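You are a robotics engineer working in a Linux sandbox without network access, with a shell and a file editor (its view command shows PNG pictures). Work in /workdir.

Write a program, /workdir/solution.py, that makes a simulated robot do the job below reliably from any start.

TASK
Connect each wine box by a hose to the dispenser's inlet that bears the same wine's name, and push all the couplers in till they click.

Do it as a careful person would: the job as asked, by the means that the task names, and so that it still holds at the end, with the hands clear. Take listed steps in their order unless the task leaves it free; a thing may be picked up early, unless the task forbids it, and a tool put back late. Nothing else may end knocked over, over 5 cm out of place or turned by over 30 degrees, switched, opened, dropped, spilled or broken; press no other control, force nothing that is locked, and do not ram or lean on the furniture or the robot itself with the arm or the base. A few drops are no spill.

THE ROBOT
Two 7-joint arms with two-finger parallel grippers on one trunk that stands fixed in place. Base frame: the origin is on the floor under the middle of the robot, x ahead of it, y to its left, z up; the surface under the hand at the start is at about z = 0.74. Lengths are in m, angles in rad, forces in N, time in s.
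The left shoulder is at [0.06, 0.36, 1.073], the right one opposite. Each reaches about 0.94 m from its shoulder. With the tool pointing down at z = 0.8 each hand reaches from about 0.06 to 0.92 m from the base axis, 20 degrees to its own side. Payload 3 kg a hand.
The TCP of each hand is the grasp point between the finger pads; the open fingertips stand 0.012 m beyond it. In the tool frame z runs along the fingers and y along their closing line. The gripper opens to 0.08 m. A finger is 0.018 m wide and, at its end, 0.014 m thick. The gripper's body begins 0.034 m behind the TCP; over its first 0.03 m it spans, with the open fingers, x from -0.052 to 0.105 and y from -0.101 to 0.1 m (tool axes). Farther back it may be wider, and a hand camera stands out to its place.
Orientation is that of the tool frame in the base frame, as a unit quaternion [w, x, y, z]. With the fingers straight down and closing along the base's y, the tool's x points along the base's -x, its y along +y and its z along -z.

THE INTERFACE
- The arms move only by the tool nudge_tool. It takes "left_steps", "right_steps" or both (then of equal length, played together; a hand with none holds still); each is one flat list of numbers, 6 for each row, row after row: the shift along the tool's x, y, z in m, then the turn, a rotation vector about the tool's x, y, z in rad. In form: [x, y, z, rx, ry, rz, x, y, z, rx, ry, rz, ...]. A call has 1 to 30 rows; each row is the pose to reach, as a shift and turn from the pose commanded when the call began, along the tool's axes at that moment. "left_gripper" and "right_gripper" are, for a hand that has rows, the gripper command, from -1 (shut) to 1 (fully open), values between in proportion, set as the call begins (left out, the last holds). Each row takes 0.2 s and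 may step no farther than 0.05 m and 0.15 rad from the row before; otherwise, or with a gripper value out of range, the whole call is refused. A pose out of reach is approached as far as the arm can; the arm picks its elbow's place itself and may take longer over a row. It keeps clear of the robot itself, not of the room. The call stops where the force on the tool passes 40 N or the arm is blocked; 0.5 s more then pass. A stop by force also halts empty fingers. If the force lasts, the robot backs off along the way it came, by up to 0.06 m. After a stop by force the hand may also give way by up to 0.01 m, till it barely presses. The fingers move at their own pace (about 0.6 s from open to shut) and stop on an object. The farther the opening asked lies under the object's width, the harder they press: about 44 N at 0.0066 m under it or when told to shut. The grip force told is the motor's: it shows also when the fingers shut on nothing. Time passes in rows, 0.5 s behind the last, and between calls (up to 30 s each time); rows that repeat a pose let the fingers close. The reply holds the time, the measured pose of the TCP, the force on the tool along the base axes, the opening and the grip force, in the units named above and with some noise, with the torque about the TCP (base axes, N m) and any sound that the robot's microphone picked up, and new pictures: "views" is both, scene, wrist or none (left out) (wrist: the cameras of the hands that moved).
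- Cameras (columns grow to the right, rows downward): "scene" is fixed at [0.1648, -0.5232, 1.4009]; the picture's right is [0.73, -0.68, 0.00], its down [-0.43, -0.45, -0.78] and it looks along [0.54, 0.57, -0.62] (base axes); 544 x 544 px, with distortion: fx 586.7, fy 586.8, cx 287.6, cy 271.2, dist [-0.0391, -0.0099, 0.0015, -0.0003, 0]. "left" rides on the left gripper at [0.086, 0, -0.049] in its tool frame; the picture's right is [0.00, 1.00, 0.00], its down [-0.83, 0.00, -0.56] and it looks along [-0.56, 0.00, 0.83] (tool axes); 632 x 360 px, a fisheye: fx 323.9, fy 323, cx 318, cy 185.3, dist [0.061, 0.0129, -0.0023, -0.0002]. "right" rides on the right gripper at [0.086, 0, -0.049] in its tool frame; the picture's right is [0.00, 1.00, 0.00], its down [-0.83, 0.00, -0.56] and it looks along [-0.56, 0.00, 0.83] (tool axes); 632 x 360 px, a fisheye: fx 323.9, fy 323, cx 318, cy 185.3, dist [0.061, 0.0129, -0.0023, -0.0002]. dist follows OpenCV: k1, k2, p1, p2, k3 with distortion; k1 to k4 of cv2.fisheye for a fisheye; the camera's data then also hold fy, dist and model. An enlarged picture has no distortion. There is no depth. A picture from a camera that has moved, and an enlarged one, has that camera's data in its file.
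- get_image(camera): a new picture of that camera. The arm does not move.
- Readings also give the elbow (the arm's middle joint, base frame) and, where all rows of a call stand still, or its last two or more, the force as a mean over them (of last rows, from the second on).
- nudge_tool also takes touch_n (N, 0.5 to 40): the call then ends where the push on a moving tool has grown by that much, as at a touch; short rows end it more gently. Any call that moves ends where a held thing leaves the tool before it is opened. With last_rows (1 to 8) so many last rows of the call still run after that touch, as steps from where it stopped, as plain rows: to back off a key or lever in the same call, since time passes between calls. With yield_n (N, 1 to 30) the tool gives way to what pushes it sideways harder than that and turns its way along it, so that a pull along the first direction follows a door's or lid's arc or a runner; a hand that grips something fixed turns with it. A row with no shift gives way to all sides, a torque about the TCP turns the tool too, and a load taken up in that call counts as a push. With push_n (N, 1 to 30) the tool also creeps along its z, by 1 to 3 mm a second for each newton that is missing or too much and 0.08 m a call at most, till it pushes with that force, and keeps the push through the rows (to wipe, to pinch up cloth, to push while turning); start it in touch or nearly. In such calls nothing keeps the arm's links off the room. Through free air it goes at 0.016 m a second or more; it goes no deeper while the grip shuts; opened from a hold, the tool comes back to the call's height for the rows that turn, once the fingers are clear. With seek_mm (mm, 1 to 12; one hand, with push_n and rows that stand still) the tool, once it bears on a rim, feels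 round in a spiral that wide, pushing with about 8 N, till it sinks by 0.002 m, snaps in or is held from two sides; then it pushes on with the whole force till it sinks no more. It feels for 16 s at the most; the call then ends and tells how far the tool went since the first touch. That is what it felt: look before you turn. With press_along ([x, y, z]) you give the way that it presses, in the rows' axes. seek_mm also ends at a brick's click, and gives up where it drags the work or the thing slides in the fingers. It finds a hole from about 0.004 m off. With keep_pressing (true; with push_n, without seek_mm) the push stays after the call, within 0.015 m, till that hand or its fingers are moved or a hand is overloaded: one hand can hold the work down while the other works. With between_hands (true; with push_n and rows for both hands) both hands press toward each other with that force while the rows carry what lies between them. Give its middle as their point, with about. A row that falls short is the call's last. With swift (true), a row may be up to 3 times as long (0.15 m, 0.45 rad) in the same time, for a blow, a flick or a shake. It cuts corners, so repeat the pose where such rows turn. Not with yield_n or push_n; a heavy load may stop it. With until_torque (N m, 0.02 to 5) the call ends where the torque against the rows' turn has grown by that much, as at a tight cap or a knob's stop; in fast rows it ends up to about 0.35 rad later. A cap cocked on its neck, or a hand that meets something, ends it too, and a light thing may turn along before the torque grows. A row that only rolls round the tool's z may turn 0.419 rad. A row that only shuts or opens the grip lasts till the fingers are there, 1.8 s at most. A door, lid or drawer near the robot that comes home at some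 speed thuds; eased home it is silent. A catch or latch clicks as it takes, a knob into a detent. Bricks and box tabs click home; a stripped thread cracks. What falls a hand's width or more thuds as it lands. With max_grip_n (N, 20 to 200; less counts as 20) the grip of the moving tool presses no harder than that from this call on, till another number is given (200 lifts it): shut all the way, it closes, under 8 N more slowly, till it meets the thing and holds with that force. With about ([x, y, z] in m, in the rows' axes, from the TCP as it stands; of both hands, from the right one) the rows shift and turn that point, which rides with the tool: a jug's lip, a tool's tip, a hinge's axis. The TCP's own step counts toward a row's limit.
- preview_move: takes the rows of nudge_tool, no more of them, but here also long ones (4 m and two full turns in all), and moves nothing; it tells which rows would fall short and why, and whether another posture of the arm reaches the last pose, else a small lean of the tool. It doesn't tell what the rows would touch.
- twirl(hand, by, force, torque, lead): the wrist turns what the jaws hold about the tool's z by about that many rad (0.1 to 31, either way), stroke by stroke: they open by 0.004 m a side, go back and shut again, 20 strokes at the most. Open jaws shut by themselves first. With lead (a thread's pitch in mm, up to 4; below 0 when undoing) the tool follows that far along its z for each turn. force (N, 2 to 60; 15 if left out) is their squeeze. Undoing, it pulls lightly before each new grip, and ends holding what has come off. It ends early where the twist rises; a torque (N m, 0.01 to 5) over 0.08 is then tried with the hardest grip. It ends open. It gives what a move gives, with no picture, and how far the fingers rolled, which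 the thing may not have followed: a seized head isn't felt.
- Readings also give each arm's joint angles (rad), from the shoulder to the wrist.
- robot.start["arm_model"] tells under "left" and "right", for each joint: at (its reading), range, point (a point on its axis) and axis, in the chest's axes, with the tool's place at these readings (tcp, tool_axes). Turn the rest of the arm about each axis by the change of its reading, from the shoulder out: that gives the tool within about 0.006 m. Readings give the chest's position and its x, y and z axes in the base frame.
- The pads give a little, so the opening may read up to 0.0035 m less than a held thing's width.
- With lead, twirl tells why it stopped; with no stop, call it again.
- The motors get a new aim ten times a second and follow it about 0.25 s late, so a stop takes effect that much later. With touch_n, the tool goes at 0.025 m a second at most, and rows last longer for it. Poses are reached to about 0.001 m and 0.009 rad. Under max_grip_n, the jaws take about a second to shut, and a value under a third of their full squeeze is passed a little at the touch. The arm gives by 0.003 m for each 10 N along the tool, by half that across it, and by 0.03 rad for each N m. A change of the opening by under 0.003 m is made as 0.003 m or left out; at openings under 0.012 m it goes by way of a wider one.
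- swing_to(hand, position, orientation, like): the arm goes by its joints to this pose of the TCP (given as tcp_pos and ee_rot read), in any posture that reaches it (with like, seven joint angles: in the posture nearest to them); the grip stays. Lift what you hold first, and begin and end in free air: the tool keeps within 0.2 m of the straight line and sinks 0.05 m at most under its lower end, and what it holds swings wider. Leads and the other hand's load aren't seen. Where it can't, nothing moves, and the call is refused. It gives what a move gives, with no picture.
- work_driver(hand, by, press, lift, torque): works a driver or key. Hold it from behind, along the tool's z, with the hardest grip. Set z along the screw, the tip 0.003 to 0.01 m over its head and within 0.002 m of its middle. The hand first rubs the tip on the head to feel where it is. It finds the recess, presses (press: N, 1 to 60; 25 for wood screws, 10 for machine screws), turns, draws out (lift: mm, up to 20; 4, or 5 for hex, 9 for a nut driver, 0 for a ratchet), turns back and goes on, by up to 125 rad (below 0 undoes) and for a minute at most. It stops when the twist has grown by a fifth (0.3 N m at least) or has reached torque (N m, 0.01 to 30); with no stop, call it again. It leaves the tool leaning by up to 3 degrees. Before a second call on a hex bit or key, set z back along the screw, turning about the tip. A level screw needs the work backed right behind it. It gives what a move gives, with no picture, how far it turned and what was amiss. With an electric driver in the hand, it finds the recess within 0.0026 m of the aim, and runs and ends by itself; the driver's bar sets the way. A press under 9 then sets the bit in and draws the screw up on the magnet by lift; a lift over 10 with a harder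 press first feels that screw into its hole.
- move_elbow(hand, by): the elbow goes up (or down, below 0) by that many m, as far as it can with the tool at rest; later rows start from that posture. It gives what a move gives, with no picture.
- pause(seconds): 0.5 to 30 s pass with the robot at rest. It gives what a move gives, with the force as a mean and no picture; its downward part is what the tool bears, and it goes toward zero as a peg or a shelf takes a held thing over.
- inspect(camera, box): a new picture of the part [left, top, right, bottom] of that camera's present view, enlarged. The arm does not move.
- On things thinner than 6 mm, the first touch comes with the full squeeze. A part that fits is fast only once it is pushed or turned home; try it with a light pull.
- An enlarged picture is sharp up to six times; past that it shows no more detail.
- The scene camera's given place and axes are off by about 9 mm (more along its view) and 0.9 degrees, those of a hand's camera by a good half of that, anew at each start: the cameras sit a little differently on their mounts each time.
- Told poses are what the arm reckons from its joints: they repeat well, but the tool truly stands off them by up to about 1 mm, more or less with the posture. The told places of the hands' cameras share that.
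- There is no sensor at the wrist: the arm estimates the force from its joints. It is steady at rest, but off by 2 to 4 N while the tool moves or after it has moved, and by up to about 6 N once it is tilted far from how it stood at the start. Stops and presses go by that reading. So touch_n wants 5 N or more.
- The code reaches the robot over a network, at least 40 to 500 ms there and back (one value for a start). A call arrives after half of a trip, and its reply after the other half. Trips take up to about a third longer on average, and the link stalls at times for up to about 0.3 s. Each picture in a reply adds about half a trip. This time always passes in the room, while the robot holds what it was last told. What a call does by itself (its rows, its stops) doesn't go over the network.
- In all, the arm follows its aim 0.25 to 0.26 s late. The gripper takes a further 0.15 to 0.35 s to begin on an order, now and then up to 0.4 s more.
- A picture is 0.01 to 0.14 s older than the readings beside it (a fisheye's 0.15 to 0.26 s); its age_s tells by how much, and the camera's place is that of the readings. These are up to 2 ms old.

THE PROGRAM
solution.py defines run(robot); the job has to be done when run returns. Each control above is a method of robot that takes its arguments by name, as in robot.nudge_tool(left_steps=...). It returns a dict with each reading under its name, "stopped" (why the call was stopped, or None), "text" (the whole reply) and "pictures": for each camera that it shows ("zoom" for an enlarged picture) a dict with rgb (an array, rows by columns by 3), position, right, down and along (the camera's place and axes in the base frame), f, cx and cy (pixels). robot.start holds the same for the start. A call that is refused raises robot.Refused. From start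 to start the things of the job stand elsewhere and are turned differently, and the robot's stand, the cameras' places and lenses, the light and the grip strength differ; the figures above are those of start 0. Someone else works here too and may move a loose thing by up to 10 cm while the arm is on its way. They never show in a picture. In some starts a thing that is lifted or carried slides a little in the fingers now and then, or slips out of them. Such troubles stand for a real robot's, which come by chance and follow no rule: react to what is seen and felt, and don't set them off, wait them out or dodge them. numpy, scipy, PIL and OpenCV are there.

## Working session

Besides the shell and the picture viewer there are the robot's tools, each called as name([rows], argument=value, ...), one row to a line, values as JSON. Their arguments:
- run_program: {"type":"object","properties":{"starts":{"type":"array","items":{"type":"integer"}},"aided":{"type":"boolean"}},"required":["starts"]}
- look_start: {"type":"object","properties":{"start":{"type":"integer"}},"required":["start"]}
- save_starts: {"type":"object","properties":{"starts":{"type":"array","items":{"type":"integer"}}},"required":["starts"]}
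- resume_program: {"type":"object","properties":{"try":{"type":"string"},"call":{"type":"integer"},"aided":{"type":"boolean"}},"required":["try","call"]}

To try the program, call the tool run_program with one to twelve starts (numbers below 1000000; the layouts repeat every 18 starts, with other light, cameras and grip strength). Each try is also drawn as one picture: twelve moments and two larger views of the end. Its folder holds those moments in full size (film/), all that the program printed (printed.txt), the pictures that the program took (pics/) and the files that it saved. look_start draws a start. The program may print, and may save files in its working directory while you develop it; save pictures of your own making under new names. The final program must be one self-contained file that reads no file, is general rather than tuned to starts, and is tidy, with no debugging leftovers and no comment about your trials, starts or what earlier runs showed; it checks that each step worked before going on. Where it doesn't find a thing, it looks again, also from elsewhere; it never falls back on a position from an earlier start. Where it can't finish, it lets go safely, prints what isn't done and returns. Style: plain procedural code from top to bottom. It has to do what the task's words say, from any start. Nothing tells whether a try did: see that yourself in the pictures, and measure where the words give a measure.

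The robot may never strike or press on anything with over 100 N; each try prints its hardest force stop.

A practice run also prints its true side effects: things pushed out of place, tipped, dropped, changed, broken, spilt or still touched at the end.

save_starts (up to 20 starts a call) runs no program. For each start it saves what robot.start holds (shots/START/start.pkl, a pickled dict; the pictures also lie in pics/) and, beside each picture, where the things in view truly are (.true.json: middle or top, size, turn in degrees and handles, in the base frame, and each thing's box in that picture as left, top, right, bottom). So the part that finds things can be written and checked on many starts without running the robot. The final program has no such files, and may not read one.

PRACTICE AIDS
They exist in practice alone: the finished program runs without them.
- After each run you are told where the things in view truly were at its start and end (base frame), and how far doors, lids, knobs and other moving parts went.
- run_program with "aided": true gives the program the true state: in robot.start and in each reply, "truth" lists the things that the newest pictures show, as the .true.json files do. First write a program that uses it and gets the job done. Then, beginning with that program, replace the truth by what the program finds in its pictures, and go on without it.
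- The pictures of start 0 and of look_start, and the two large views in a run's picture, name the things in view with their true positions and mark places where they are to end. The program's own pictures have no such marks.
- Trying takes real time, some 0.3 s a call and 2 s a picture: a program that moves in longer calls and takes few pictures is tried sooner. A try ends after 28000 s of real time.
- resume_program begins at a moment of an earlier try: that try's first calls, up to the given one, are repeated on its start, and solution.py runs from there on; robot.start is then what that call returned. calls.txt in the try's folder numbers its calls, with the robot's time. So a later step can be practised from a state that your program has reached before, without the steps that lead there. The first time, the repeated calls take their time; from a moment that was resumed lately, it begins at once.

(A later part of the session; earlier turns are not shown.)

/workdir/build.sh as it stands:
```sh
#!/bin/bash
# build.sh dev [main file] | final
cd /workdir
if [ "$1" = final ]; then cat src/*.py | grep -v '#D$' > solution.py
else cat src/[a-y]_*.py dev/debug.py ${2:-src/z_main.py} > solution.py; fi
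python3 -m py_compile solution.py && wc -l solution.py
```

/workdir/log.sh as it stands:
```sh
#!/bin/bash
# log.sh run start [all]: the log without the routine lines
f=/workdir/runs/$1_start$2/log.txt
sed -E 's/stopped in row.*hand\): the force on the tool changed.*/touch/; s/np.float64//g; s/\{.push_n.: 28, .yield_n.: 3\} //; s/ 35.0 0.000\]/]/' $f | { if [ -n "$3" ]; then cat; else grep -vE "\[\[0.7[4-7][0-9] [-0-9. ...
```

```bash
cd /workdir && cp dev/solution_048.py solution.py; W=170 ./log.sh 053 264115
```

```text
  490 === pair [-0.106 -0.362]
  493 offers [(3.9 r [70 -30]) (9.3 r [62 -37]) (13.2 l [70 22])]
  497 grasp right [0.691 -0.301 0.756 -28.0] gap 0.045 cost 1.4 twist 25.0 pull 0
  558 hangs True [0.059 0.696 1.3 0.859 -1.9 1.0 -2.1] spot 0.615 0.050
  584 drawn to [0.620 -0.544] moved [[0.645 0.030 73.0]] length [0.574] (0.595 0) [-0.500 3.0 0.700]
  588 grasp left [0.644 0.026 0.756 70.0] gap 0.027 cost 0.470 twist 0.000 pull 0
  676 === pair [0.371 -0.036]
  676 offers [(-18.5 r [62 -37]) (-14.7 l [70 22])]
  682 grasp right [0.617 -0.363 0.756 -102.0] gap 0.027 cost 0.270 twist 0.000 pull 0
  740 hangs True [0.059 0.689 1.3 0.857 -1.9 1.0 -2.1] spot 0.615 0.050
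  764 drawn to [0.620 -0.521] moved [[0.620 0.031 61.0]] length [0.552] (0.270 0) [-1.4 1.8 -0.200]
  768 grasp left [0.617 0.027 0.756 61.0] gap 0.027 cost 0.270 twist 0.000 pull 0
```

```bash
cd /workdir && ./build.sh final && awk 'length>120' solution.py | wc -l && grep -c '#D\|say(\|keep(' solution.py; cp solution.py dev/solution_054.py; cp -r src dev/src_054; diff dev/solution_048.py solution.py; md5sum solution.py
```

```text
1276 solution.py
0
0
973c973,974
<     It is first drawn outward, since a hose that crosses it close behind the coupler would be carried up.
---
>     It is first drawn outward, since a hose that crosses it close behind the coupler would be carried up,
>     and it goes well above the table, since crossing hoses ride on the lower coupler before they slide off.
981c982
<     aloft = mirrored(hand, 0.73, -0.05, TABLE + HOSE_SPAN + 0.13, 0, 85)
---
>     aloft = mirrored(hand, 0.725, -0.05, TABLE + HOSE_SPAN + 0.205, 0, 85)
1035c1036
<     """The couplers two by two as they are likely to share a hose; a lone one gets a made-up mate."""
---
>     """The couplers two by two as they are likely to share a hose; a lone one's mate may hang over the front edge."""
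1038c1039
<     options += [(0.1, a, np.array([a[0], a[1] - np.sign(a[2]) * HOSE_SPAN, -a[2]])) for a in couplers]
---
>     options += [(0.1, a, np.array([0.45, a[1] - np.sign(a[2]) * HOSE_SPAN, -a[2]])) for a in couplers]
2d184ad366471546957088114dfe0a1e  solution.py
```

run_program(starts=[377001,377002,377003,377004,377005,377006,377007,377008,377009])

```text
start 377001: the program ran to its end; ended at 996 s after 349 calls; force stops 0; side effects: none; picture: runs/054_start377001/film.png
truly, at the start (base frame, m): wine hose middle [0.558, -0.078, 0.744]; hose coupler middle [0.559, 0.219, 0.749], turned 0.0 degrees; hose coupler middle [0.558, -0.374, 0.749], turned 0.0 degrees; wine hose middle [0.619, -0.087, 0.744]; hose coupler middle [0.606, 0.209, 0.749], turned 3.0 degrees; hose coupler middle [0.632, -0.383, 0.749], turned 3.0 degrees; wine hose middle [0.664, -0.001, 0.744]; hose coupler middle [0.667, 0.296, 0.749], turned -1.0 degrees; hose coupler middle [0.661, -0.297, 0.749], turned -1.0 degrees; wine hose middle [0.73, 0.041, 0.744]; hose coupler middle [0.757, 0.336, 0.749], turned -5.0 degrees; hose coupler middle [0.703, -0.254, 0.749], turned -5.0 degrees
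truly, at the end (base frame, m): wine hose middle [0.632, -0.08, 0.762]; hose coupler middle [0.776, 0.035, 0.79], turned -86.0 degrees; hose coupler middle [0.774, -0.226, 0.79], turned 88.0 degrees; wine hose middle [0.632, -0.222, 0.764]; hose coupler middle [0.776, -0.105, 0.79], turned -89.0 degrees; hose coupler middle [0.772, -0.369, 0.79], turned -108.0 degrees; wine hose middle [0.626, 0.147, 0.762]; hose coupler middle [0.773, 0.219, 0.79], turned -81.0 degrees; hose coupler middle [0.776, 0.105, 0.79], turned 94.0 degrees; wine hose middle [0.657, 0.163, 0.775]; hose coupler middle [0.776, 0.36, 0.79], turned 92.0 degrees; hose coupler middle [0.776, -0.035, 0.79], turned -89.0 degrees; rose wine box middle [0.872, -0.235, 0.807], turned -95.0 degrees; red wine box middle [0.872, 0.228, 0.807], turned -85.0 degrees; white wine box middle [0.874, 0.363, 0.807], turned -88.0 degrees; tawny wine box middle [0.869, -0.386, 0.807], turned -100.0 degrees
Done: every box is connected to its inlet, and each coupler has clicked.

start 377002: the program ran to its end; ended at 956 s after 312 calls; force stops 0; side effects: none; picture: runs/054_start377002/film.png
truly, at the start (base frame, m): wine hose middle [0.634, -0.074, 0.744]; hose coupler middle [0.586, 0.219, 0.749], turned 9.0 degrees; hose coupler middle [0.682, -0.367, 0.749], turned 9.0 degrees; wine hose middle [0.589, 0.055, 0.744]; hose coupler middle [0.577, 0.351, 0.749], turned 2.0 degrees; hose coupler middle [0.602, -0.241, 0.749], turned 2.0 degrees; wine hose middle [0.66, 0.112, 0.744]; hose coupler middle [0.671, 0.408, 0.749], turned -2.0 degrees; hose coupler middle [0.648, -0.185, 0.749], turned -9.0 degrees; wine hose middle [0.711, 0.035, 0.744]; hose coupler middle [0.693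, 0.331, 0.749], turned 3.0 degrees; hose coupler middle [0.728, -0.261, 0.749], turned 3.0 degrees; rose wine box middle [0.843, -0.178, 0.807], turned -88.0 degrees; tawny wine box middle [0.869, -0.311, 0.807], turned -94.0 degrees; red wine box middle [0.863, 0.276, 0.807], turned -89.0 degrees; white wine box middle [0.848, 0.42, 0.807], turned -86.0 degrees
truly, at the end (base frame, m): wine hose middle [0.656, 0.214, 0.772]; hose coupler middle [0.775, 0.415, 0.79], turned -86.0 degrees; hose coupler middle [0.776, 0.015, 0.79], turned 90.0 degrees; wine hose middle [0.635, -0.036, 0.761]; hose coupler middle [0.776, 0.085, 0.79], turned -87.0 degrees; hose coupler middle [0.777, -0.174, 0.789], turned 96.0 degrees; wine hose middle [0.632, -0.177, 0.764]; hose coupler middle [0.776, -0.055, 0.79], turned -88.0 degrees; hose coupler middle [0.774, -0.306, 0.79], turned 88.0 degrees; wine hose middle [0.626, 0.205, 0.762]; hose coupler middle [0.777, 0.276, 0.79], turned -88.0 degrees; hose coupler middle [0.776, 0.154, 0.79], turned 93.0 degrees; rose wine box middle [0.876, -0.174, 0.807], turned -90.0 degrees; red wine box middle [0.876, 0.276, 0.807], turned -90.0 degrees; tawny wine box middle [0.873, -0.312, 0.807], turned -94.0 degrees; white wine box middle [0.873, 0.422, 0.807], turned -86.0 degrees
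Done: every box is connected to its inlet, and each coupler has clicked.

start 377003: the program ran to its end; ended at 913 s after 331 calls; force stops 0; side effects: none; picture: runs/054_start377003/film.png
truly, at the start (base frame, m): wine hose middle [0.665, -0.082, 0.747]; hose coupler middle [0.741, 0.196, 0.749], turned -39.0 degrees; hose coupler middle [0.657, -0.377, 0.749], turned 1.0 degrees; wine hose middle [0.645, 0.124, 0.744]; hose coupler middle [0.649, 0.42, 0.749], turned -1.0 degrees; hose coupler middle [0.626, -0.171, 0.749], turned -9.0 degrees; wine hose middle [0.7, -0.005, 0.744]; hose coupler middle [0.662, 0.289, 0.749], turned 12.0 degrees; hose coupler middle [0.73, -0.301, 0.749], turned 5.0 degrees; wine hose middle [0.676, 0.079, 0.749]; hose coupler middle [0.689, 0.367, 0.749], turned -165.0 degrees; hose coupler middle [0.565, -0.189, 0.749], turned -31.0 degrees
truly, at the end (base frame, m): wine hose middle [0.653, 0.199, 0.774]; hose coupler middle [0.775, 0.414, 0.79], turned -62.0 degrees; hose coupler middle [0.776, 0.015, 0.79], turned 90.0 degrees; wine hose middle [0.634, -0.18, 0.764]; hose coupler middle [0.776, -0.055, 0.79], turned -88.0 degrees; hose coupler middle [0.777, -0.31, 0.79], turned 91.0 degrees; wine hose middle [0.633, -0.04, 0.762]; hose coupler middle [0.776, 0.085, 0.79], turned -88.0 degrees; hose coupler middle [0.774, -0.175, 0.79], turned 88.0 degrees; wine hose middle [0.625, 0.215, 0.766]; hose coupler middle [0.776, 0.272, 0.79], turned 88.0 degrees; hose coupler middle [0.776, 0.154, 0.79], turned 90.0 degrees; rose wine box middle [0.873, -0.182, 0.807], turned -94.0 degrees; red wine box middle [0.875, 0.269, 0.807], turned -92.0 degrees; tawny wine box middle [0.876, -0.31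, 0.807], turned -90.0 degrees; white wine box middle [0.863, 0.459, 0.807], turned -63.0 degrees
Done: every box is connected to its inlet, and each coupler has clicked.

start 377004: the program ran to its end; ended at 927 s after 310 calls; force stops 0; side effects: none; picture: runs/054_start377004/film.png
truly, at the start (base frame, m): wine hose middle [0.598, -0.015, 0.744]; hose coupler middle [0.584, 0.281, 0.749], turned 3.0 degrees; hose coupler middle [0.613, -0.311, 0.749], turned 3.0 degrees; wine hose middle [0.625, 0.144, 0.744]; hose coupler middle [0.605, 0.44, 0.749], turned 4.0 degrees; hose coupler middle [0.644, -0.152, 0.749], turned 4.0 degrees; wine hose middle [0.654, 0.066, 0.744]; hose coupler middle [0.644, 0.362, 0.749], turned 2.0 degrees; hose coupler middle [0.665, -0.23, 0.749], turned 2.0 degrees; wine hose middle [0.717, 0.107, 0.744]; hose coupler middle [0.699, 0.403, 0.749], turned 3.0 degrees; hose coupler middle [0.735, -0.189, 0.749], turned 3.0 degrees; red wine box middle [0.861, 0.284, 0.807], turned -89.0 degrees; white wine box middle [0.875, 0.41, 0.807], turned -89.0 degrees; rose wine box middle [0.872, -0.173, 0.807], turned -85.0 degrees; tawny wine box middle [0.848, -0.337, 0.807], turned -125.0 degrees
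truly, at the end (base frame, m): wine hose middle [0.633, -0.044, 0.762]; hose coupler middle [0.776, 0.085, 0.79], turned -87.0 degrees; hose coupler middle [0.775, -0.178, 0.79], turned 95.0 degrees; wine hose middle [0.634, -0.162, 0.764]; hose coupler middle [0.776, -0.055, 0.79], turned -88.0 degrees; hose coupler middle [0.773, -0.323, 0.79], turned -117.0 degrees; wine hose middle [0.657, 0.211, 0.772]; hose coupler middle [0.777, 0.409, 0.79], turned -89.0 degrees; hose coupler middle [0.776, 0.015, 0.79], turned 91.0 degrees; wine hose middle [0.626, 0.21, 0.762]; hose coupler middle [0.777, 0.285, 0.79], turned -89.0 degrees; hose coupler middle [0.776, 0.154, 0.79], turned -111.0 degrees; rose wine box middle [0.873, -0.172, 0.807], turned -86.0 degrees; red wine box middle [0.876, 0.285, 0.807], turned -90.0 degrees; tawny wine box middle [0.863, -0.362, 0.807], turned -114.0 degrees; white wine box middle [0.875, 0.41, 0.807], turned -89.0 degrees
Done: every box is connected to its inlet, and each coupler has clicked.

start 377005: the program ran to its end; ended at 760 s after 297 calls; force stops 0; side effects: none; picture: runs/054_start377005/film.png
truly, at the start (base frame, m): wine hose middle [0.6, -0.106, 0.744]; hose coupler middle [0.582, 0.189, 0.749], turned -1.0 degrees; hose coupler middle [0.633, -0.4, 0.749], turned 3.0 degrees; wine hose middle [0.615, 0.04, 0.745]; hose coupler middle [0.629, 0.336, 0.749], turned -1.0 degrees; hose coupler middle [0.568, -0.251, 0.749], turned -27.0 degrees; wine hose middle [0.672, 0.03, 0.744]; hose coupler middle [0.672, 0.327, 0.749], turned 0.0 degrees; hose coupler middle [0.672, -0.267, 0.749], turned 0.0 degrees; wine hose middle [0.703, 0.103, 0.744]; hose coupler middle [0.7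, 0.4, 0.749], turned 0.0 degrees; hose coupler middle [0.705, -0.193, 0.749], turned 0.0 degrees; tawny wine box middle [0.839, -0.343, 0.807], turned -108.0 degrees; rose wine box middle [0.858, -0.18, 0.807], turned -89.0 degrees
truly, at the end (base frame, m): wine hose middle [0.654, 0.209, 0.772]; hose coupler middle [0.777, 0.398, 0.79], turned -91.0 degrees; hose coupler middle [0.776, 0.015, 0.79], turned 90.0 degrees; wine hose middle [0.635, -0.04, 0.763]; hose coupler middle [0.776, 0.085, 0.79], turned -87.0 degrees; hose coupler middle [0.777, -0.178, 0.79], turned 94.0 degrees; wine hose middle [0.632, -0.182, 0.762]; hose coupler middle [0.776, -0.055, 0.79], turned -89.0 degrees; hose coupler middle [0.771, -0.325, 0.79], turned 127.0 degrees; wine hose middle [0.627, 0.207, 0.762]; hose coupler middle [0.777, 0.28, 0.79], turned -89.0 degrees; hose coupler middle [0.776, 0.155, 0.79], turned -93.0 degrees; rose wine box middle [0.876, -0.178, 0.807], turned -90.0 degrees; red wine box middle [0.876, 0.28, 0.807], turned -90.0 degrees; tawny wine box middle [0.867, -0.347, 0.807], turned -103.0 degrees; white wine box middle [0.876, 0.398, 0.807], turned -90.0 degrees
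Done: every box is connected to its inlet, and each coupler has clicked.

start 377006: the program ran to its end; ended at 1012 s after 348 calls; force stops 0; side effects: none; picture: runs/054_start377006/film.png
truly, at the start (base frame, m): wine hose middle [0.563, 0.082, 0.744]; hose coupler middle [0.565, 0.378, 0.749], turned 0.0 degrees; hose coupler middle [0.561, -0.215, 0.749], turned 0.0 degrees; wine hose middle [0.605, -0.036, 0.744]; hose coupler middle [0.63, 0.259, 0.749], turned -5.0 degrees; hose coupler middle [0.581, -0.332, 0.749], turned -5.0 degrees; wine hose middle [0.66, -0.08, 0.744]; hose coupler middle [0.681, 0.216, 0.749], turned -4.0 degrees; hose coupler middle [0.64, -0.376, 0.749], turned -4.0 degrees; wine hose middle [0.699, 0.061, 0.744]; hose coupler middle [0.708, 0.358, 0.749], turned -2.0 degrees; hose coupler middle [0.69, -0.235, 0.749], turned -2.0 degrees; red wine box middle [0.831, 0.273, 0.807], turned -87.0 degrees; white wine box middle [0.833, 0.405, 0.807], turned -89.0 degrees; tawny wine box middle [0.858, -0.308, 0.807], turned -86.0 degrees; rose wine box middle [0.875, -0.185, 0.807], turned -91.0 degrees
truly, at the end (base frame, m): wine hose middle [0.635, -0.039, 0.763]; hose coupler middle [0.776, 0.085, 0.79], turned -87.0 degrees; hose coupler middle [0.777, -0.184, 0.79], turned 91.0 degrees; wine hose middle [0.633, -0.183, 0.763]; hose coupler middle [0.776, -0.055, 0.79], turned -86.0 degrees; hose coupler middle [0.775, -0.311, 0.79], turned 95.0 degrees; wine hose middle [0.657, 0.209, 0.773]; hose coupler middle [0.777, 0.405, 0.79], turned -90.0 degrees; hose coupler middle [0.776, 0.015, 0.79], turned 90.0 degrees; wine hose middle [0.626, 0.199, 0.762]; hose coupler middle [0.776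, 0.272, 0.79], turned -87.0 degrees; hose coupler middle [0.776, 0.155, 0.79], turned -99.0 degrees; rose wine box middle [0.875, -0.185, 0.807], turned -91.0 degrees; red wine box middle [0.874, 0.276, 0.807], turned -88.0 degrees; tawny wine box middle [0.873, -0.306, 0.807], turned -87.0 degrees; white wine box middle [0.876, 0.405, 0.807], turned -90.0 degrees
Done: every box is connected to its inlet, and each coupler has clicked.

start 377007: the program ran to its end; ended at 948 s after 325 calls; force stops 0; side effects: none; picture: runs/054_start377007/film.png
truly, at the start (base frame, m): wine hose middle [0.565, 0.0, 0.744]; hose coupler middle [0.569, 0.296, 0.749], turned -1.0 degrees; hose coupler middle [0.561, -0.297, 0.749], turned -1.0 degrees; wine hose middle [0.629, 0.067, 0.744]; hose coupler middle [0.634, 0.364, 0.749], turned -1.0 degrees; hose coupler middle [0.624, -0.229, 0.749], turned -1.0 degrees; wine hose middle [0.66, -0.069, 0.744]; hose coupler middle [0.687, 0.227, 0.749], turned -5.0 degrees; hose coupler middle [0.633, -0.364, 0.749], turned -5.0 degrees; wine hose middle [0.718, 0.14, 0.744]; hose coupler middle [0.715, 0.437, 0.749], turned 1.0 degrees; hose coupler middle [0.721, -0.156, 0.749], turned 1.0 degrees; rose wine box middle [0.861, -0.178, 0.807], turned -84.0 degrees; white wine box middle [0.843, 0.414, 0.807], turned -80.0 degrees; red wine box middle [0.875, 0.28, 0.807], turned -90.0 degrees; tawny wine box middle [0.861, -0.315, 0.807], turned -91.0 degrees
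truly, at the end (base frame, m): wine hose middle [0.633, -0.041, 0.762]; hose coupler middle [0.776, 0.085, 0.79], turned -86.0 degrees; hose coupler middle [0.776, -0.174, 0.789], turned 96.0 degrees; wine hose middle [0.652, 0.204, 0.771]; hose coupler middle [0.772, 0.404, 0.79], turned -81.0 degrees; hose coupler middle [0.776, 0.015, 0.79], turned 90.0 degrees; wine hose middle [0.634, -0.187, 0.764]; hose coupler middle [0.776, -0.055, 0.79], turned -86.0 degrees; hose coupler middle [0.777, -0.316, 0.79], turned 90.0 degrees; wine hose middle [0.627, 0.206, 0.762]; hose coupler middle [0.777, 0.28, 0.79], turned -89.0 degrees; hose coupler middle [0.776, 0.155, 0.79], turned -95.0 degrees; rose wine box middle [0.875, -0.172, 0.807], turned -89.0 degrees; red wine box middle [0.876, 0.28, 0.807], turned -90.0 degrees; tawny wine box middle [0.876, -0.316, 0.807], turned -90.0 degrees; white wine box middle [0.869, 0.419, 0.807], turned -81.0 degrees
Done: every box is connected to its inlet, and each coupler has clicked.

start 377008: the program ran to its end; ended at 955 s after 311 calls; force stops 0; side effects: none; picture: runs/054_start377008/film.png
truly, at the start (base frame, m): wine hose middle [0.555, 0.013, 0.745]; hose coupler middle [0.591, 0.3, 0.75], turned -29.0 degrees; hose coupler middle [0.569, -0.28, 0.749], turned -1.0 degrees; wine hose middle [0.584, 0.127, 0.744]; hose coupler middle [0.562, 0.42, 0.749], turned -1.0 degrees; hose coupler middle [0.61, -0.168, 0.749], turned 5.0 degrees; wine hose middle [0.663, -0.059, 0.744]; hose coupler middle [0.672, 0.237, 0.749], turned -2.0 degrees; hose coupler middle [0.654, -0.355, 0.749], turned -2.0 degrees; wine hose middle [0.736, 0.082, 0.744]; hose coupler middle [0.736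, 0.379, 0.749], turned 0.0 degrees; hose coupler middle [0.736, -0.215, 0.749], turned 0.0 degrees; red wine box middle [0.838, 0.272, 0.807], turned -87.0 degrees; white wine box middle [0.874, 0.414, 0.807], turned -88.0 degrees; rose wine box middle [0.87, -0.18, 0.807], turned -89.0 degrees
truly, at the end (base frame, m): wine hose middle [0.635, -0.036, 0.762]; hose coupler middle [0.776, 0.085, 0.79], turned -88.0 degrees; hose coupler middle [0.777, -0.178, 0.79], turned 95.0 degrees; wine hose middle [0.657, 0.212, 0.773]; hose coupler middle [0.776, 0.411, 0.79], turned -91.0 degrees; hose coupler middle [0.776, 0.015, 0.79], turned 90.0 degrees; wine hose middle [0.634, -0.189, 0.764]; hose coupler middle [0.776, -0.055, 0.79], turned -88.0 degrees; hose coupler middle [0.775, -0.321, 0.79], turned 87.0 degrees; wine hose middle [0.625, 0.208, 0.762]; hose coupler middle [0.775, 0.27, 0.79], turned -87.0 degrees; hose coupler middle [0.776, 0.155, 0.79], turned 99.0 degrees; red wine box middle [0.874, 0.274, 0.807], turned -88.0 degrees; rose wine box middle [0.876, -0.178, 0.807], turned -90.0 degrees; tawny wine box middle [0.873, -0.326, 0.807], turned -93.0 degrees; white wine box middle [0.874, 0.414, 0.807], turned -88.0 degrees
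Done: every box is connected to its inlet, and each coupler has clicked.

start 377009: the program ran to its end; ended at 1026 s after 390 calls; force stops 0; side effects: none; picture: runs/054_start377009/film.png
truly, at the start (base frame, m): wine hose middle [0.599, -0.064, 0.744]; hose coupler middle [0.595, 0.233, 0.749], turned 1.0 degrees; hose coupler middle [0.603, -0.36, 0.749], turned 1.0 degrees; wine hose middle [0.652, 0.066, 0.744]; hose coupler middle [0.676, 0.362, 0.749], turned -5.0 degrees; hose coupler middle [0.628, -0.229, 0.749], turned -5.0 degrees; wine hose middle [0.688, -0.11, 0.744]; hose coupler middle [0.677, 0.187, 0.749], turned 2.0 degrees; hose coupler middle [0.7, -0.406, 0.749], turned 2.0 degrees; wine hose middle [0.72, 0.045, 0.744]; hose coupler middle [0.726, 0.341, 0.749], turned -1.0 degrees; hose coupler middle [0.712, -0.252, 0.749], turned -1.0 degrees; red wine box middle [0.853, 0.227, 0.807], turned -90.0 degrees
truly, at the end (base frame, m): wine hose middle [0.63, -0.073, 0.762]; hose coupler middle [0.776, 0.035, 0.79], turned -88.0 degrees; hose coupler middle [0.771, -0.214, 0.79], turned 82.0 degrees; wine hose middle [0.649, 0.148, 0.771]; hose coupler middle [0.771, 0.351, 0.79], turned -75.0 degrees; hose coupler middle [0.776, -0.035, 0.79], turned 91.0 degrees; wine hose middle [0.631, -0.228, 0.764]; hose coupler middle [0.776, -0.105, 0.79], turned -89.0 degrees; hose coupler middle [0.772, -0.372, 0.79], turned 82.0 degrees; wine hose middle [0.626, 0.159, 0.762]; hose coupler middle [0.777, 0.227, 0.79], turned 85.0 degrees; hose coupler middle [0.776, 0.104, 0.79], turned 95.0 degrees; rose wine box middle [0.869, -0.231, 0.807], turned -100.0 degrees; red wine box middle [0.876, 0.227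, 0.807], turned -90.0 degrees; white wine box middle [0.866, 0.376, 0.807], turned -75.0 degrees; tawny wine box middle [0.869, -0.388, 0.807], turned -100.0 degrees
Done: every box is connected to its inlet, and each coupler has clicked.
```

```bash
cd /workdir && md5sum solution.py dev/solution_054.py && ls runs | tail -11
```

```text
2d184ad366471546957088114dfe0a1e  solution.py
2d184ad366471546957088114dfe0a1e  dev/solution_054.py
052_start264115
053_start264115
054_start377001
054_start377002
054_start377003
054_start377004
054_start377005
054_start377006
054_start377007
054_start377008
054_start377009
```

run_program(starts=[377010,377011,377012,377013,377014,377015,377016,377017,377018])

```text
start 377010: the program ran to its end; ended at 942 s after 306 calls; force stops 0; side effects: none; picture: runs/055_start377010/film.png
truly, at the start (base frame, m): wine hose middle [0.581, -0.016, 0.744]; hose coupler middle [0.563, 0.28, 0.749], turned 4.0 degrees; hose coupler middle [0.6, -0.311, 0.749], turned 4.0 degrees; wine hose middle [0.636, 0.107, 0.744]; hose coupler middle [0.632, 0.404, 0.749], turned 1.0 degrees; hose coupler middle [0.64, -0.189, 0.749], turned 1.0 degrees; wine hose middle [0.719, 0.002, 0.744]; hose coupler middle [0.742, 0.297, 0.749], turned -4.0 degrees; hose coupler middle [0.678, -0.291, 0.749], turned -10.0 degrees; wine hose middle [0.725, 0.086, 0.747]; hose coupler middle [0.722, 0.373, 0.749], turned 177.0 degrees; rose wine box middle [0.838, -0.179, 0.807], turned -90.0 degrees; tawny wine box middle [0.86, -0.32, 0.807], turned -96.0 degrees; red wine box middle [0.875, 0.28, 0.807], turned -90.0 degrees; white wine box middle [0.867, 0.418, 0.807], turned -86.0 degrees
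truly, at the end (base frame, m): wine hose middle [0.634, -0.043, 0.762]; hose coupler middle [0.776, 0.085, 0.79], turned -88.0 degrees; hose coupler middle [0.777, -0.18, 0.79], turned 92.0 degrees; wine hose middle [0.657, 0.213, 0.772]; hose coupler middle [0.775, 0.413, 0.79], turned -87.0 degrees; hose coupler middle [0.776, 0.015, 0.79], turned 91.0 degrees; wine hose middle [0.632, -0.182, 0.764]; hose coupler middle [0.776, -0.055, 0.79], turned -89.0 degrees; hose coupler middle [0.774, -0.314, 0.79], turned 86.0 degrees; wine hose middle [0.626, 0.21, 0.762]; hose coupler middle [0.778, 0.28, 0.79], turned 89.0 degrees; hose coupler middle [0.776, 0.155, 0.79], turned 92.0 degrees; rose wine box middle [0.876, -0.18, 0.807], turned -90.0 degrees; red wine box middle [0.876, 0.28, 0.807], turned -90.0 degrees; tawny wine box middle [0.872, -0.322, 0.807], turned -95.0 degrees; white wine box middle [0.873, 0.419, 0.807], turned -87.0 degrees
Done: every box is connected to its inlet, and each coupler has clicked.

start 377011: the program ran to its end; ended at 904 s after 296 calls; force stops 0; side effects: none; picture: runs/055_start377011/film.png
truly, at the start (base frame, m): wine hose middle [0.563, -0.006, 0.744]; hose coupler middle [0.565, 0.291, 0.749], turned 0.0 degrees; hose coupler middle [0.561, -0.302, 0.749], turned 0.0 degrees; wine hose middle [0.634, 0.071, 0.746]; hose coupler middle [0.584, 0.36, 0.749], turned 4.0 degrees; hose coupler middle [0.749, -0.2, 0.749], turned 24.0 degrees; wine hose middle [0.653, -0.055, 0.745]; hose coupler middle [0.699, 0.237, 0.749], turned -25.0 degrees; hose coupler middle [0.624, -0.35, 0.749], turned -6.0 degrees; wine hose middle [0.692, 0.047, 0.744]; hose coupler middle [0.645, 0.34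, 0.749], turned 8.0 degrees; hose coupler middle [0.731, -0.247, 0.749], turned 8.0 degrees; white wine box middle [0.835, 0.377, 0.807], turned -83.0 degrees; red wine box middle [0.872, 0.232, 0.807], turned -91.0 degrees; rose wine box middle [0.858, -0.217, 0.807], turned -91.0 degrees
truly, at the end (base frame, m): wine hose middle [0.626, 0.173, 0.762]; hose coupler middle [0.777, 0.231, 0.79], turned -87.0 degrees; hose coupler middle [0.776, 0.104, 0.79], turned 94.0 degrees; wine hose middle [0.657, 0.163, 0.773]; hose coupler middle [0.773, 0.369, 0.79], turned -83.0 degrees; hose coupler middle [0.776, -0.035, 0.79], turned 90.0 degrees; wine hose middle [0.633, -0.231, 0.765]; hose coupler middle [0.776, -0.105, 0.79], turned -89.0 degrees; hose coupler middle [0.776, -0.362, 0.79], turned 89.0 degrees; wine hose middle [0.633, -0.097, 0.762]; hose coupler middle [0.776, 0.035, 0.79], turned -88.0 degrees; hose coupler middle [0.777, -0.217, 0.79], turned 92.0 degrees; rose wine box middle [0.876, -0.217, 0.807], turned -90.0 degrees; red wine box middle [0.876, 0.231, 0.807], turned -90.0 degrees; tawny wine box middle [0.875, -0.364, 0.807], turned -91.0 degrees; white wine box middle [0.871, 0.381, 0.807], turned -83.0 degrees
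Done: every box is connected to its inlet, and each coupler has clicked.

start 377012: the program ran to its end; ended at 852 s after 307 calls; force stops 1, the hardest at 43 N; side effects: none; picture: runs/055_start377012/film.png
truly, at the start (base frame, m): wine hose middle [0.631, -0.181, 0.746]; hose coupler middle [0.768, 0.066, 0.749], turned -48.0 degrees; hose coupler middle [0.625, -0.463, 0.749], turned 16.0 degrees; wine hose middle [0.717, 0.085, 0.744]; hose coupler middle [0.695, 0.38, 0.749], turned 4.0 degrees; hose coupler middle [0.74, -0.21, 0.749], turned 4.0 degrees; wine hose middle [0.671, -0.136, 0.746]; hose coupler middle [0.639, 0.159, 0.749], turned 5.0 degrees; hose coupler middle [0.688, -0.432, 0.749], turned -2.0 degrees; wine hose middle [0.627, -0.015, 0.745]; hose coupler middle [0.646, 0.277, 0.749], turned 5.0 degrees; hose coupler middle [0.524, -0.284, 0.749], turned -39.0 degrees; rose wine box middle [0.868, -0.274, 0.807], turned -89.0 degrees; white wine box middle [0.84, 0.317, 0.807], turned -75.0 degrees; tawny wine box middle [0.868, -0.402, 0.807], turned -86.0 degrees; red wine box middle [0.875, 0.18, 0.807], turned -90.0 degrees
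truly, at the end (base frame, m): wine hose middle [0.634, -0.137, 0.762]; hose coupler middle [0.776, -0.015, 0.79], turned -88.0 degrees; hose coupler middle [0.777, -0.273, 0.79], turned 93.0 degrees; wine hose middle [0.65, 0.101, 0.771]; hose coupler middle [0.771, 0.301, 0.79], turned -80.0 degrees; hose coupler middle [0.776, -0.085, 0.79], turned 91.0 degrees; wine hose middle [0.633, -0.284, 0.764]; hose coupler middle [0.776, -0.155, 0.79], turned -89.0 degrees; hose coupler middle [0.776, -0.404, 0.79], turned 90.0 degrees; wine hose middle [0.627, 0.104, 0.762]; hose coupler middle [0.777, 0.179, 0.79], turned -88.0 degrees; hose coupler middle [0.776, 0.054, 0.79], turned 93.0 degrees; red wine box middle [0.876, 0.179, 0.807], turned -90.0 degrees; rose wine box middle [0.876, -0.273, 0.807], turned -90.0 degrees; white wine box middle [0.868, 0.32, 0.807], turned -79.0 degrees; tawny wine box middle [0.874, -0.4, 0.807], turned -88.0 degrees
Done: every box is connected to its inlet, and each coupler has clicked.

start 377013: the program ran to its end; ended at 893 s after 317 calls; force stops 1, the hardest at 40 N; side effects: none; picture: runs/055_start377013/film.png
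truly, at the start (base frame, m): wine hose middle [0.586, -0.003, 0.745]; hose coupler middle [0.602, 0.291, 0.749], turned -8.0 degrees; hose coupler middle [0.596, -0.299, 0.749], turned 2.0 degrees; wine hose middle [0.582, 0.071, 0.746]; hose coupler middle [0.575, 0.366, 0.749], turned -3.0 degrees; hose coupler middle [0.648, -0.215, 0.749], turned 20.0 degrees; wine hose middle [0.668, 0.04, 0.744]; hose coupler middle [0.675, 0.337, 0.749], turned -1.0 degrees; hose coupler middle [0.666, -0.256, 0.749], turned 2.0 degrees; wine hose middle [0.701, 0.112, 0.744]; hose coupler middle [0.694, 0.408, 0.749], turned 1.0 degrees; hose coupler middle [0.708, -0.185, 0.749], turned 1.0 degrees; rose wine box middle [0.87, -0.175, 0.807], turned -90.0 degrees; tawny wine box middle [0.817, -0.323, 0.807], turned -98.0 degrees; red wine box middle [0.868, 0.271, 0.807], turned -86.0 degrees; white wine box middle [0.844, 0.432, 0.807], turned -60.0 degrees
truly, at the end (base frame, m): wine hose middle [0.631, -0.176, 0.764]; hose coupler middle [0.776, -0.055, 0.79], turned -87.0 degrees; hose coupler middle [0.773, -0.318, 0.79], turned 84.0 degrees; wine hose middle [0.635, -0.038, 0.762]; hose coupler middle [0.776, 0.085, 0.79], turned -83.0 degrees; hose coupler middle [0.777, -0.174, 0.79], turned 92.0 degrees; wine hose middle [0.654, 0.2, 0.772]; hose coupler middle [0.771, 0.416, 0.79], turned -78.0 degrees; hose coupler middle [0.776, 0.015, 0.79], turned 91.0 degrees; wine hose middle [0.624, 0.201, 0.762]; hose coupler middle [0.774, 0.266, 0.79], turned -84.0 degrees; hose coupler middle [0.776, 0.155, 0.79], turned 95.0 degrees; red wine box middle [0.873, 0.272, 0.807], turned -86.0 degrees; rose wine box middle [0.876, -0.174, 0.807], turned -90.0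 degrees; tawny wine box middle [0.87, -0.33, 0.807], turned -97.0 degrees; white wine box middle [0.864, 0.451, 0.807], turned -70.0 degrees
Done: every box is connected to its inlet, and each coupler has clicked.

start 377014: the program ran to its end; ended at 969 s after 314 calls; force stops 1, the hardest at 41 N; side effects: none; picture: runs/055_start377014/film.png
truly, at the start (base frame, m): wine hose middle [0.579, -0.028, 0.744]; hose coupler middle [0.594, 0.269, 0.749], turned -3.0 degrees; hose coupler middle [0.565, -0.324, 0.749], turned -3.0 degrees; wine hose middle [0.61, 0.112, 0.745]; hose coupler middle [0.612, 0.409, 0.749], turned 2.0 degrees; hose coupler middle [0.64, -0.182, 0.749], turned 2.0 degrees; wine hose middle [0.645, -0.022, 0.744]; hose coupler middle [0.648, 0.27, 0.749], turned 9.0 degrees; hose coupler middle [0.615, -0.314, 0.749], turned 0.0 degrees; wine hose middle [0.748, 0.15, 0.744]; hose coupler middle [0.743, 0.447, 0.749], turned 1.0 degrees; hose coupler middle [0.754, -0.146, 0.749], turned 1.0 degrees; tawny wine box middle [0.842, -0.314, 0.807], turned -92.0 degrees; rose wine box middle [0.866, -0.187, 0.807], turned -90.0 degrees
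truly, at the end (base frame, m): wine hose middle [0.633, -0.175, 0.764]; hose coupler middle [0.776, -0.055, 0.79], turned -89.0 degrees; hose coupler middle [0.776, -0.314, 0.79], turned 90.0 degrees; wine hose middle [0.658, 0.215, 0.773]; hose coupler middle [0.776, 0.409, 0.79], turned -92.0 degrees; hose coupler middle [0.776, 0.015, 0.79], turned 91.0 degrees; wine hose middle [0.636, -0.055, 0.762]; hose coupler middle [0.776, 0.085, 0.79], turned -88.0 degrees; hose coupler middle [0.777, -0.186, 0.79], turned 92.0 degrees; wine hose middle [0.625, 0.214, 0.762]; hose coupler middle [0.774, 0.28, 0.79], turned -94.0 degrees; hose coupler middle [0.776, 0.155, 0.79], turned 114.0 degrees; red wine box middle [0.872, 0.272, 0.807], turned -94.0 degrees; rose wine box middle [0.876, -0.186, 0.807], turned -90.0 degrees; tawny wine box middle [0.875, -0.315, 0.807], turned -91.0 degrees; white wine box middle [0.874, 0.405, 0.807], turned -92.0 degrees
Done: every box is connected to its inlet, and each coupler has clicked.

start 377015: the program ran to its end; ended at 830 s after 298 calls; force stops 0; side effects: none; picture: runs/055_start377015/film.png
truly, at the start (base frame, m): wine hose middle [0.577, -0.09, 0.744]; hose coupler middle [0.585, 0.207, 0.749], turned -1.0 degrees; hose coupler middle [0.569, -0.386, 0.749], turned -1.0 degrees; wine hose middle [0.613, 0.0, 0.744]; hose coupler middle [0.598, 0.296, 0.749], turned 3.0 degrees; hose coupler middle [0.628, -0.296, 0.749], turned 3.0 degrees; wine hose middle [0.713, -0.107, 0.744]; hose coupler middle [0.664, 0.182, 0.749], turned 14.0 degrees; hose coupler middle [0.679, -0.394, 0.749], turned -23.0 degrees; wine hose middle [0.691, -0.087, 0.745]; hose coupler middle [0.728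, 0.208, 0.749], turned -6.0 degrees; hose coupler middle [0.639, -0.379, 0.749], turned -12.0 degrees; white wine box middle [0.855, 0.319, 0.807], turned -78.0 degrees; red wine box middle [0.85, 0.17, 0.807], turned -92.0 degrees; rose wine box middle [0.849, -0.271, 0.807], turned -86.0 degrees
truly, at the end (base frame, m): wine hose middle [0.633, -0.273, 0.764]; hose coupler middle [0.776, -0.155, 0.79], turned -88.0 degrees; hose coupler middle [0.777, -0.41, 0.79], turned 90.0 degrees; wine hose middle [0.651, 0.103, 0.77]; hose coupler middle [0.771, 0.302, 0.79], turned -79.0 degrees; hose coupler middle [0.776, -0.085, 0.79], turned 90.0 degrees; wine hose middle [0.628, 0.106, 0.762]; hose coupler middle [0.777, 0.168, 0.79], turned -88.0 degrees; hose coupler middle [0.776, 0.055, 0.79], turned 94.0 degrees; wine hose middle [0.633, -0.151, 0.762]; hose coupler middle [0.776, -0.015, 0.79], turned -82.0 degrees; hose coupler middle [0.775, -0.271, 0.79], turned 97.0 degrees; rose wine box middle [0.874, -0.267, 0.807], turned -88.0 degrees; red wine box middle [0.876, 0.168, 0.807], turned -90.0 degrees; white wine box middle [0.868, 0.32, 0.807], turned -80.0 degrees; tawny wine box middle [0.876, -0.41, 0.807], turned -90.0 degrees
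Done: every box is connected to its inlet, and each coupler has clicked.

start 377016: the program ran to its end; ended at 947 s after 328 calls; force stops 0; side effects: none; picture: runs/055_start377016/film.png
truly, at the start (base frame, m): wine hose middle [0.594, 0.006, 0.744]; hose coupler middle [0.596, 0.302, 0.749], turned 0.0 degrees; hose coupler middle [0.591, -0.291, 0.749], turned 0.0 degrees; wine hose middle [0.648, 0.108, 0.744]; hose coupler middle [0.664, 0.404, 0.749], turned -3.0 degrees; hose coupler middle [0.634, -0.188, 0.749], turned -3.0 degrees; wine hose middle [0.662, 0.033, 0.744]; hose coupler middle [0.673, 0.329, 0.749], turned -2.0 degrees; hose coupler middle [0.652, -0.264, 0.749], turned -2.0 degrees; wine hose middle [0.721, 0.11, 0.744]; hose coupler middle [0.708, 0.406, 0.749], turned 2.0 degrees; hose coupler middle [0.734, -0.186, 0.749], turned 2.0 degrees; rose wine box middle [0.85, -0.175, 0.807], turned -87.0 degrees; tawny wine box middle [0.826, -0.315, 0.807], turned -92.0 degrees; white wine box middle [0.843, 0.409, 0.807], turned -84.0 degrees; red wine box middle [0.863, 0.28, 0.807], turned -90.0 degrees
truly, at the end (base frame, m): wine hose middle [0.633, -0.039, 0.762]; hose coupler middle [0.776, 0.085, 0.79], turned -88.0 degrees; hose coupler middle [0.777, -0.172, 0.79], turned 94.0 degrees; wine hose middle [0.653, 0.207, 0.772]; hose coupler middle [0.774, 0.404, 0.79], turned -85.0 degrees; hose coupler middle [0.776, 0.015, 0.79], turned 90.0 degrees; wine hose middle [0.634, -0.187, 0.764]; hose coupler middle [0.776, -0.055, 0.79], turned -87.0 degrees; hose coupler middle [0.777, -0.316, 0.79], turned 90.0 degrees; wine hose middle [0.626, 0.208, 0.762]; hose coupler middle [0.777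, 0.28, 0.79], turned -89.0 degrees; hose coupler middle [0.776, 0.155, 0.79], turned -92.0 degrees; rose wine box middle [0.876, -0.171, 0.807], turned -90.0 degrees; red wine box middle [0.876, 0.28, 0.807], turned -90.0 degrees; tawny wine box middle [0.875, -0.317, 0.807], turned -91.0 degrees; white wine box middle [0.872, 0.412, 0.807], turned -85.0 degrees
Done: every box is connected to its inlet, and each coupler has clicked.

start 377017: the program ran to its end; ended at 918 s after 320 calls; force stops 0; side effects: none; picture: runs/055_start377017/film.png
truly, at the start (base frame, m): wine hose middle [0.566, 0.055, 0.744]; hose coupler middle [0.575, 0.352, 0.749], turned -2.0 degrees; hose coupler middle [0.557, -0.241, 0.749], turned -2.0 degrees; wine hose middle [0.661, -0.022, 0.744]; hose coupler middle [0.612, 0.27, 0.749], turned 9.0 degrees; hose coupler middle [0.713, -0.314, 0.749], turned 5.0 degrees; wine hose middle [0.677, -0.066, 0.746]; hose coupler middle [0.689, 0.229, 0.749], turned 5.0 degrees; hose coupler middle [0.652, -0.361, 0.749], turned -2.0 degrees; wine hose middle [0.713, 0.159, 0.744]; hose coupler middle [0.708, 0.456, 0.749], turned 1.0 degrees; hose coupler middle [0.717, -0.137, 0.749], turned 1.0 degrees; tawny wine box middle [0.847, -0.298, 0.807], turned -89.0 degrees; rose wine box middle [0.875, -0.18, 0.807], turned -90.0 degrees; red wine box middle [0.852, 0.283, 0.807], turned -91.0 degrees
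truly, at the end (base frame, m): wine hose middle [0.626, 0.226, 0.763]; hose coupler middle [0.777, 0.282, 0.79], turned -88.0 degrees; hose coupler middle [0.776, 0.154, 0.79], turned -112.0 degrees; wine hose middle [0.633, -0.17, 0.764]; hose coupler middle [0.776, -0.055, 0.79], turned -87.0 degrees; hose coupler middle [0.777, -0.296, 0.79], turned 95.0 degrees; wine hose middle [0.659, 0.217, 0.777]; hose coupler middle [0.777, 0.419, 0.79], turned 91.0 degrees; hose coupler middle [0.776, 0.015, 0.79], turned -90.0 degrees; wine hose middle [0.634, -0.05, 0.763]; hose coupler middle [0.776, 0.085, 0.79], turned -87.0 degrees; hose coupler middle [0.777, -0.18, 0.79], turned 91.0 degrees; rose wine box middle [0.876, -0.18, 0.807], turned -90.0 degrees; red wine box middle [0.876, 0.282, 0.807], turned -90.0 degrees; tawny wine box middle [0.876, -0.296, 0.807], turned -90.0 degrees; white wine box middle [0.876, 0.419, 0.807], turned -90.0 degrees
Done: every box is connected to its inlet, and each coupler has clicked.

start 377018: the program ran to its end; ended at 825 s after 305 calls; force stops 1, the hardest at 40 N; side effects: none; picture: runs/055_start377018/film.png
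truly, at the start (base frame, m): wine hose middle [0.613, -0.055, 0.744]; hose coupler middle [0.579, 0.239, 0.749], turned 7.0 degrees; hose coupler middle [0.65, -0.35, 0.749], turned 8.0 degrees; wine hose middle [0.645, 0.142, 0.744]; hose coupler middle [0.64, 0.438, 0.749], turned 0.0 degrees; hose coupler middle [0.674, -0.152, 0.749], turned 12.0 degrees; wine hose middle [0.72, -0.014, 0.745]; hose coupler middle [0.678, 0.276, 0.749], turned 18.0 degrees; hose coupler middle [0.726, -0.31, 0.749], turned 1.0 degrees; wine hose middle [0.74, 0.1, 0.745]; hose coupler middle [0.741, 0.396, 0.749], turned 1.0 degrees; hose coupler middle [0.75, -0.196, 0.749], turned 4.0 degrees; rose wine box middle [0.875, -0.18, 0.807], turned -90.0 degrees; tawny wine box middle [0.847, -0.31, 0.807], turned -90.0 degrees
truly, at the end (base frame, m): wine hose middle [0.633, -0.174, 0.764]; hose coupler middle [0.776, -0.055, 0.79], turned -88.0 degrees; hose coupler middle [0.777, -0.31, 0.79], turned 92.0 degrees; wine hose middle [0.658, 0.215, 0.772]; hose coupler middle [0.777, 0.41, 0.79], turned -90.0 degrees; hose coupler middle [0.776, 0.015, 0.79], turned 91.0 degrees; wine hose middle [0.628, 0.209, 0.762]; hose coupler middle [0.777, 0.266, 0.79], turned -90.0 degrees; hose coupler middle [0.776, 0.155, 0.79], turned 93.0 degrees; wine hose middle [0.634, -0.055, 0.763]; hose coupler middle [0.776, 0.085, 0.79], turned -88.0 degrees; hose coupler middle [0.777, -0.18, 0.79], turned 92.0 degrees; red wine box middle [0.876, 0.266, 0.807], turned -90.0 degrees; rose wine box middle [0.876, -0.18, 0.807], turned -90.0 degrees; tawny wine box middle [0.876, -0.31, 0.807], turned -90.0 degrees; white wine box middle [0.876, 0.41, 0.807], turned -90.0 degrees
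Done: every box is connected to its inlet, and each coupler has clicked.
```

```bash
cd /workdir && md5sum solution.py runs/055_start377018/solution.py && python3 - <<'E'
import glob
from PIL import Image, ImageDraw
for tag, pat in (('m','runs/054_start377*'),('n','runs/055_start377*')):
    runs=sorted(glob.glob(pat))
    M=Image.new('RGB',(2*1000,5*320))
    for k,r in enumerate(runs):
        l=Image.open(sorted(glob.glob(r+'/pics/*_left.png'))[-1]).convert('RGB').crop((60,0,560,316))
        rr=Image.open(sorted(glob.glob(r+'/pics/*_right.png'))[-1]).convert('RGB').crop((72,0,568,316))
        x,y=(k%2)*1000,(k//2)*320
        M.paste(l,(x,y)); M.paste(rr,(x+500,y))
        ImageDraw.Draw(M).text((x+4,y+300),r[-6:],fill=(255,255,0))
    M.save(f'v/{tag}.png')
E
```

```text
2d184ad366471546957088114dfe0a1e  solution.py
2d184ad366471546957088114dfe0a1e  runs/055_start377018/solution.py
```

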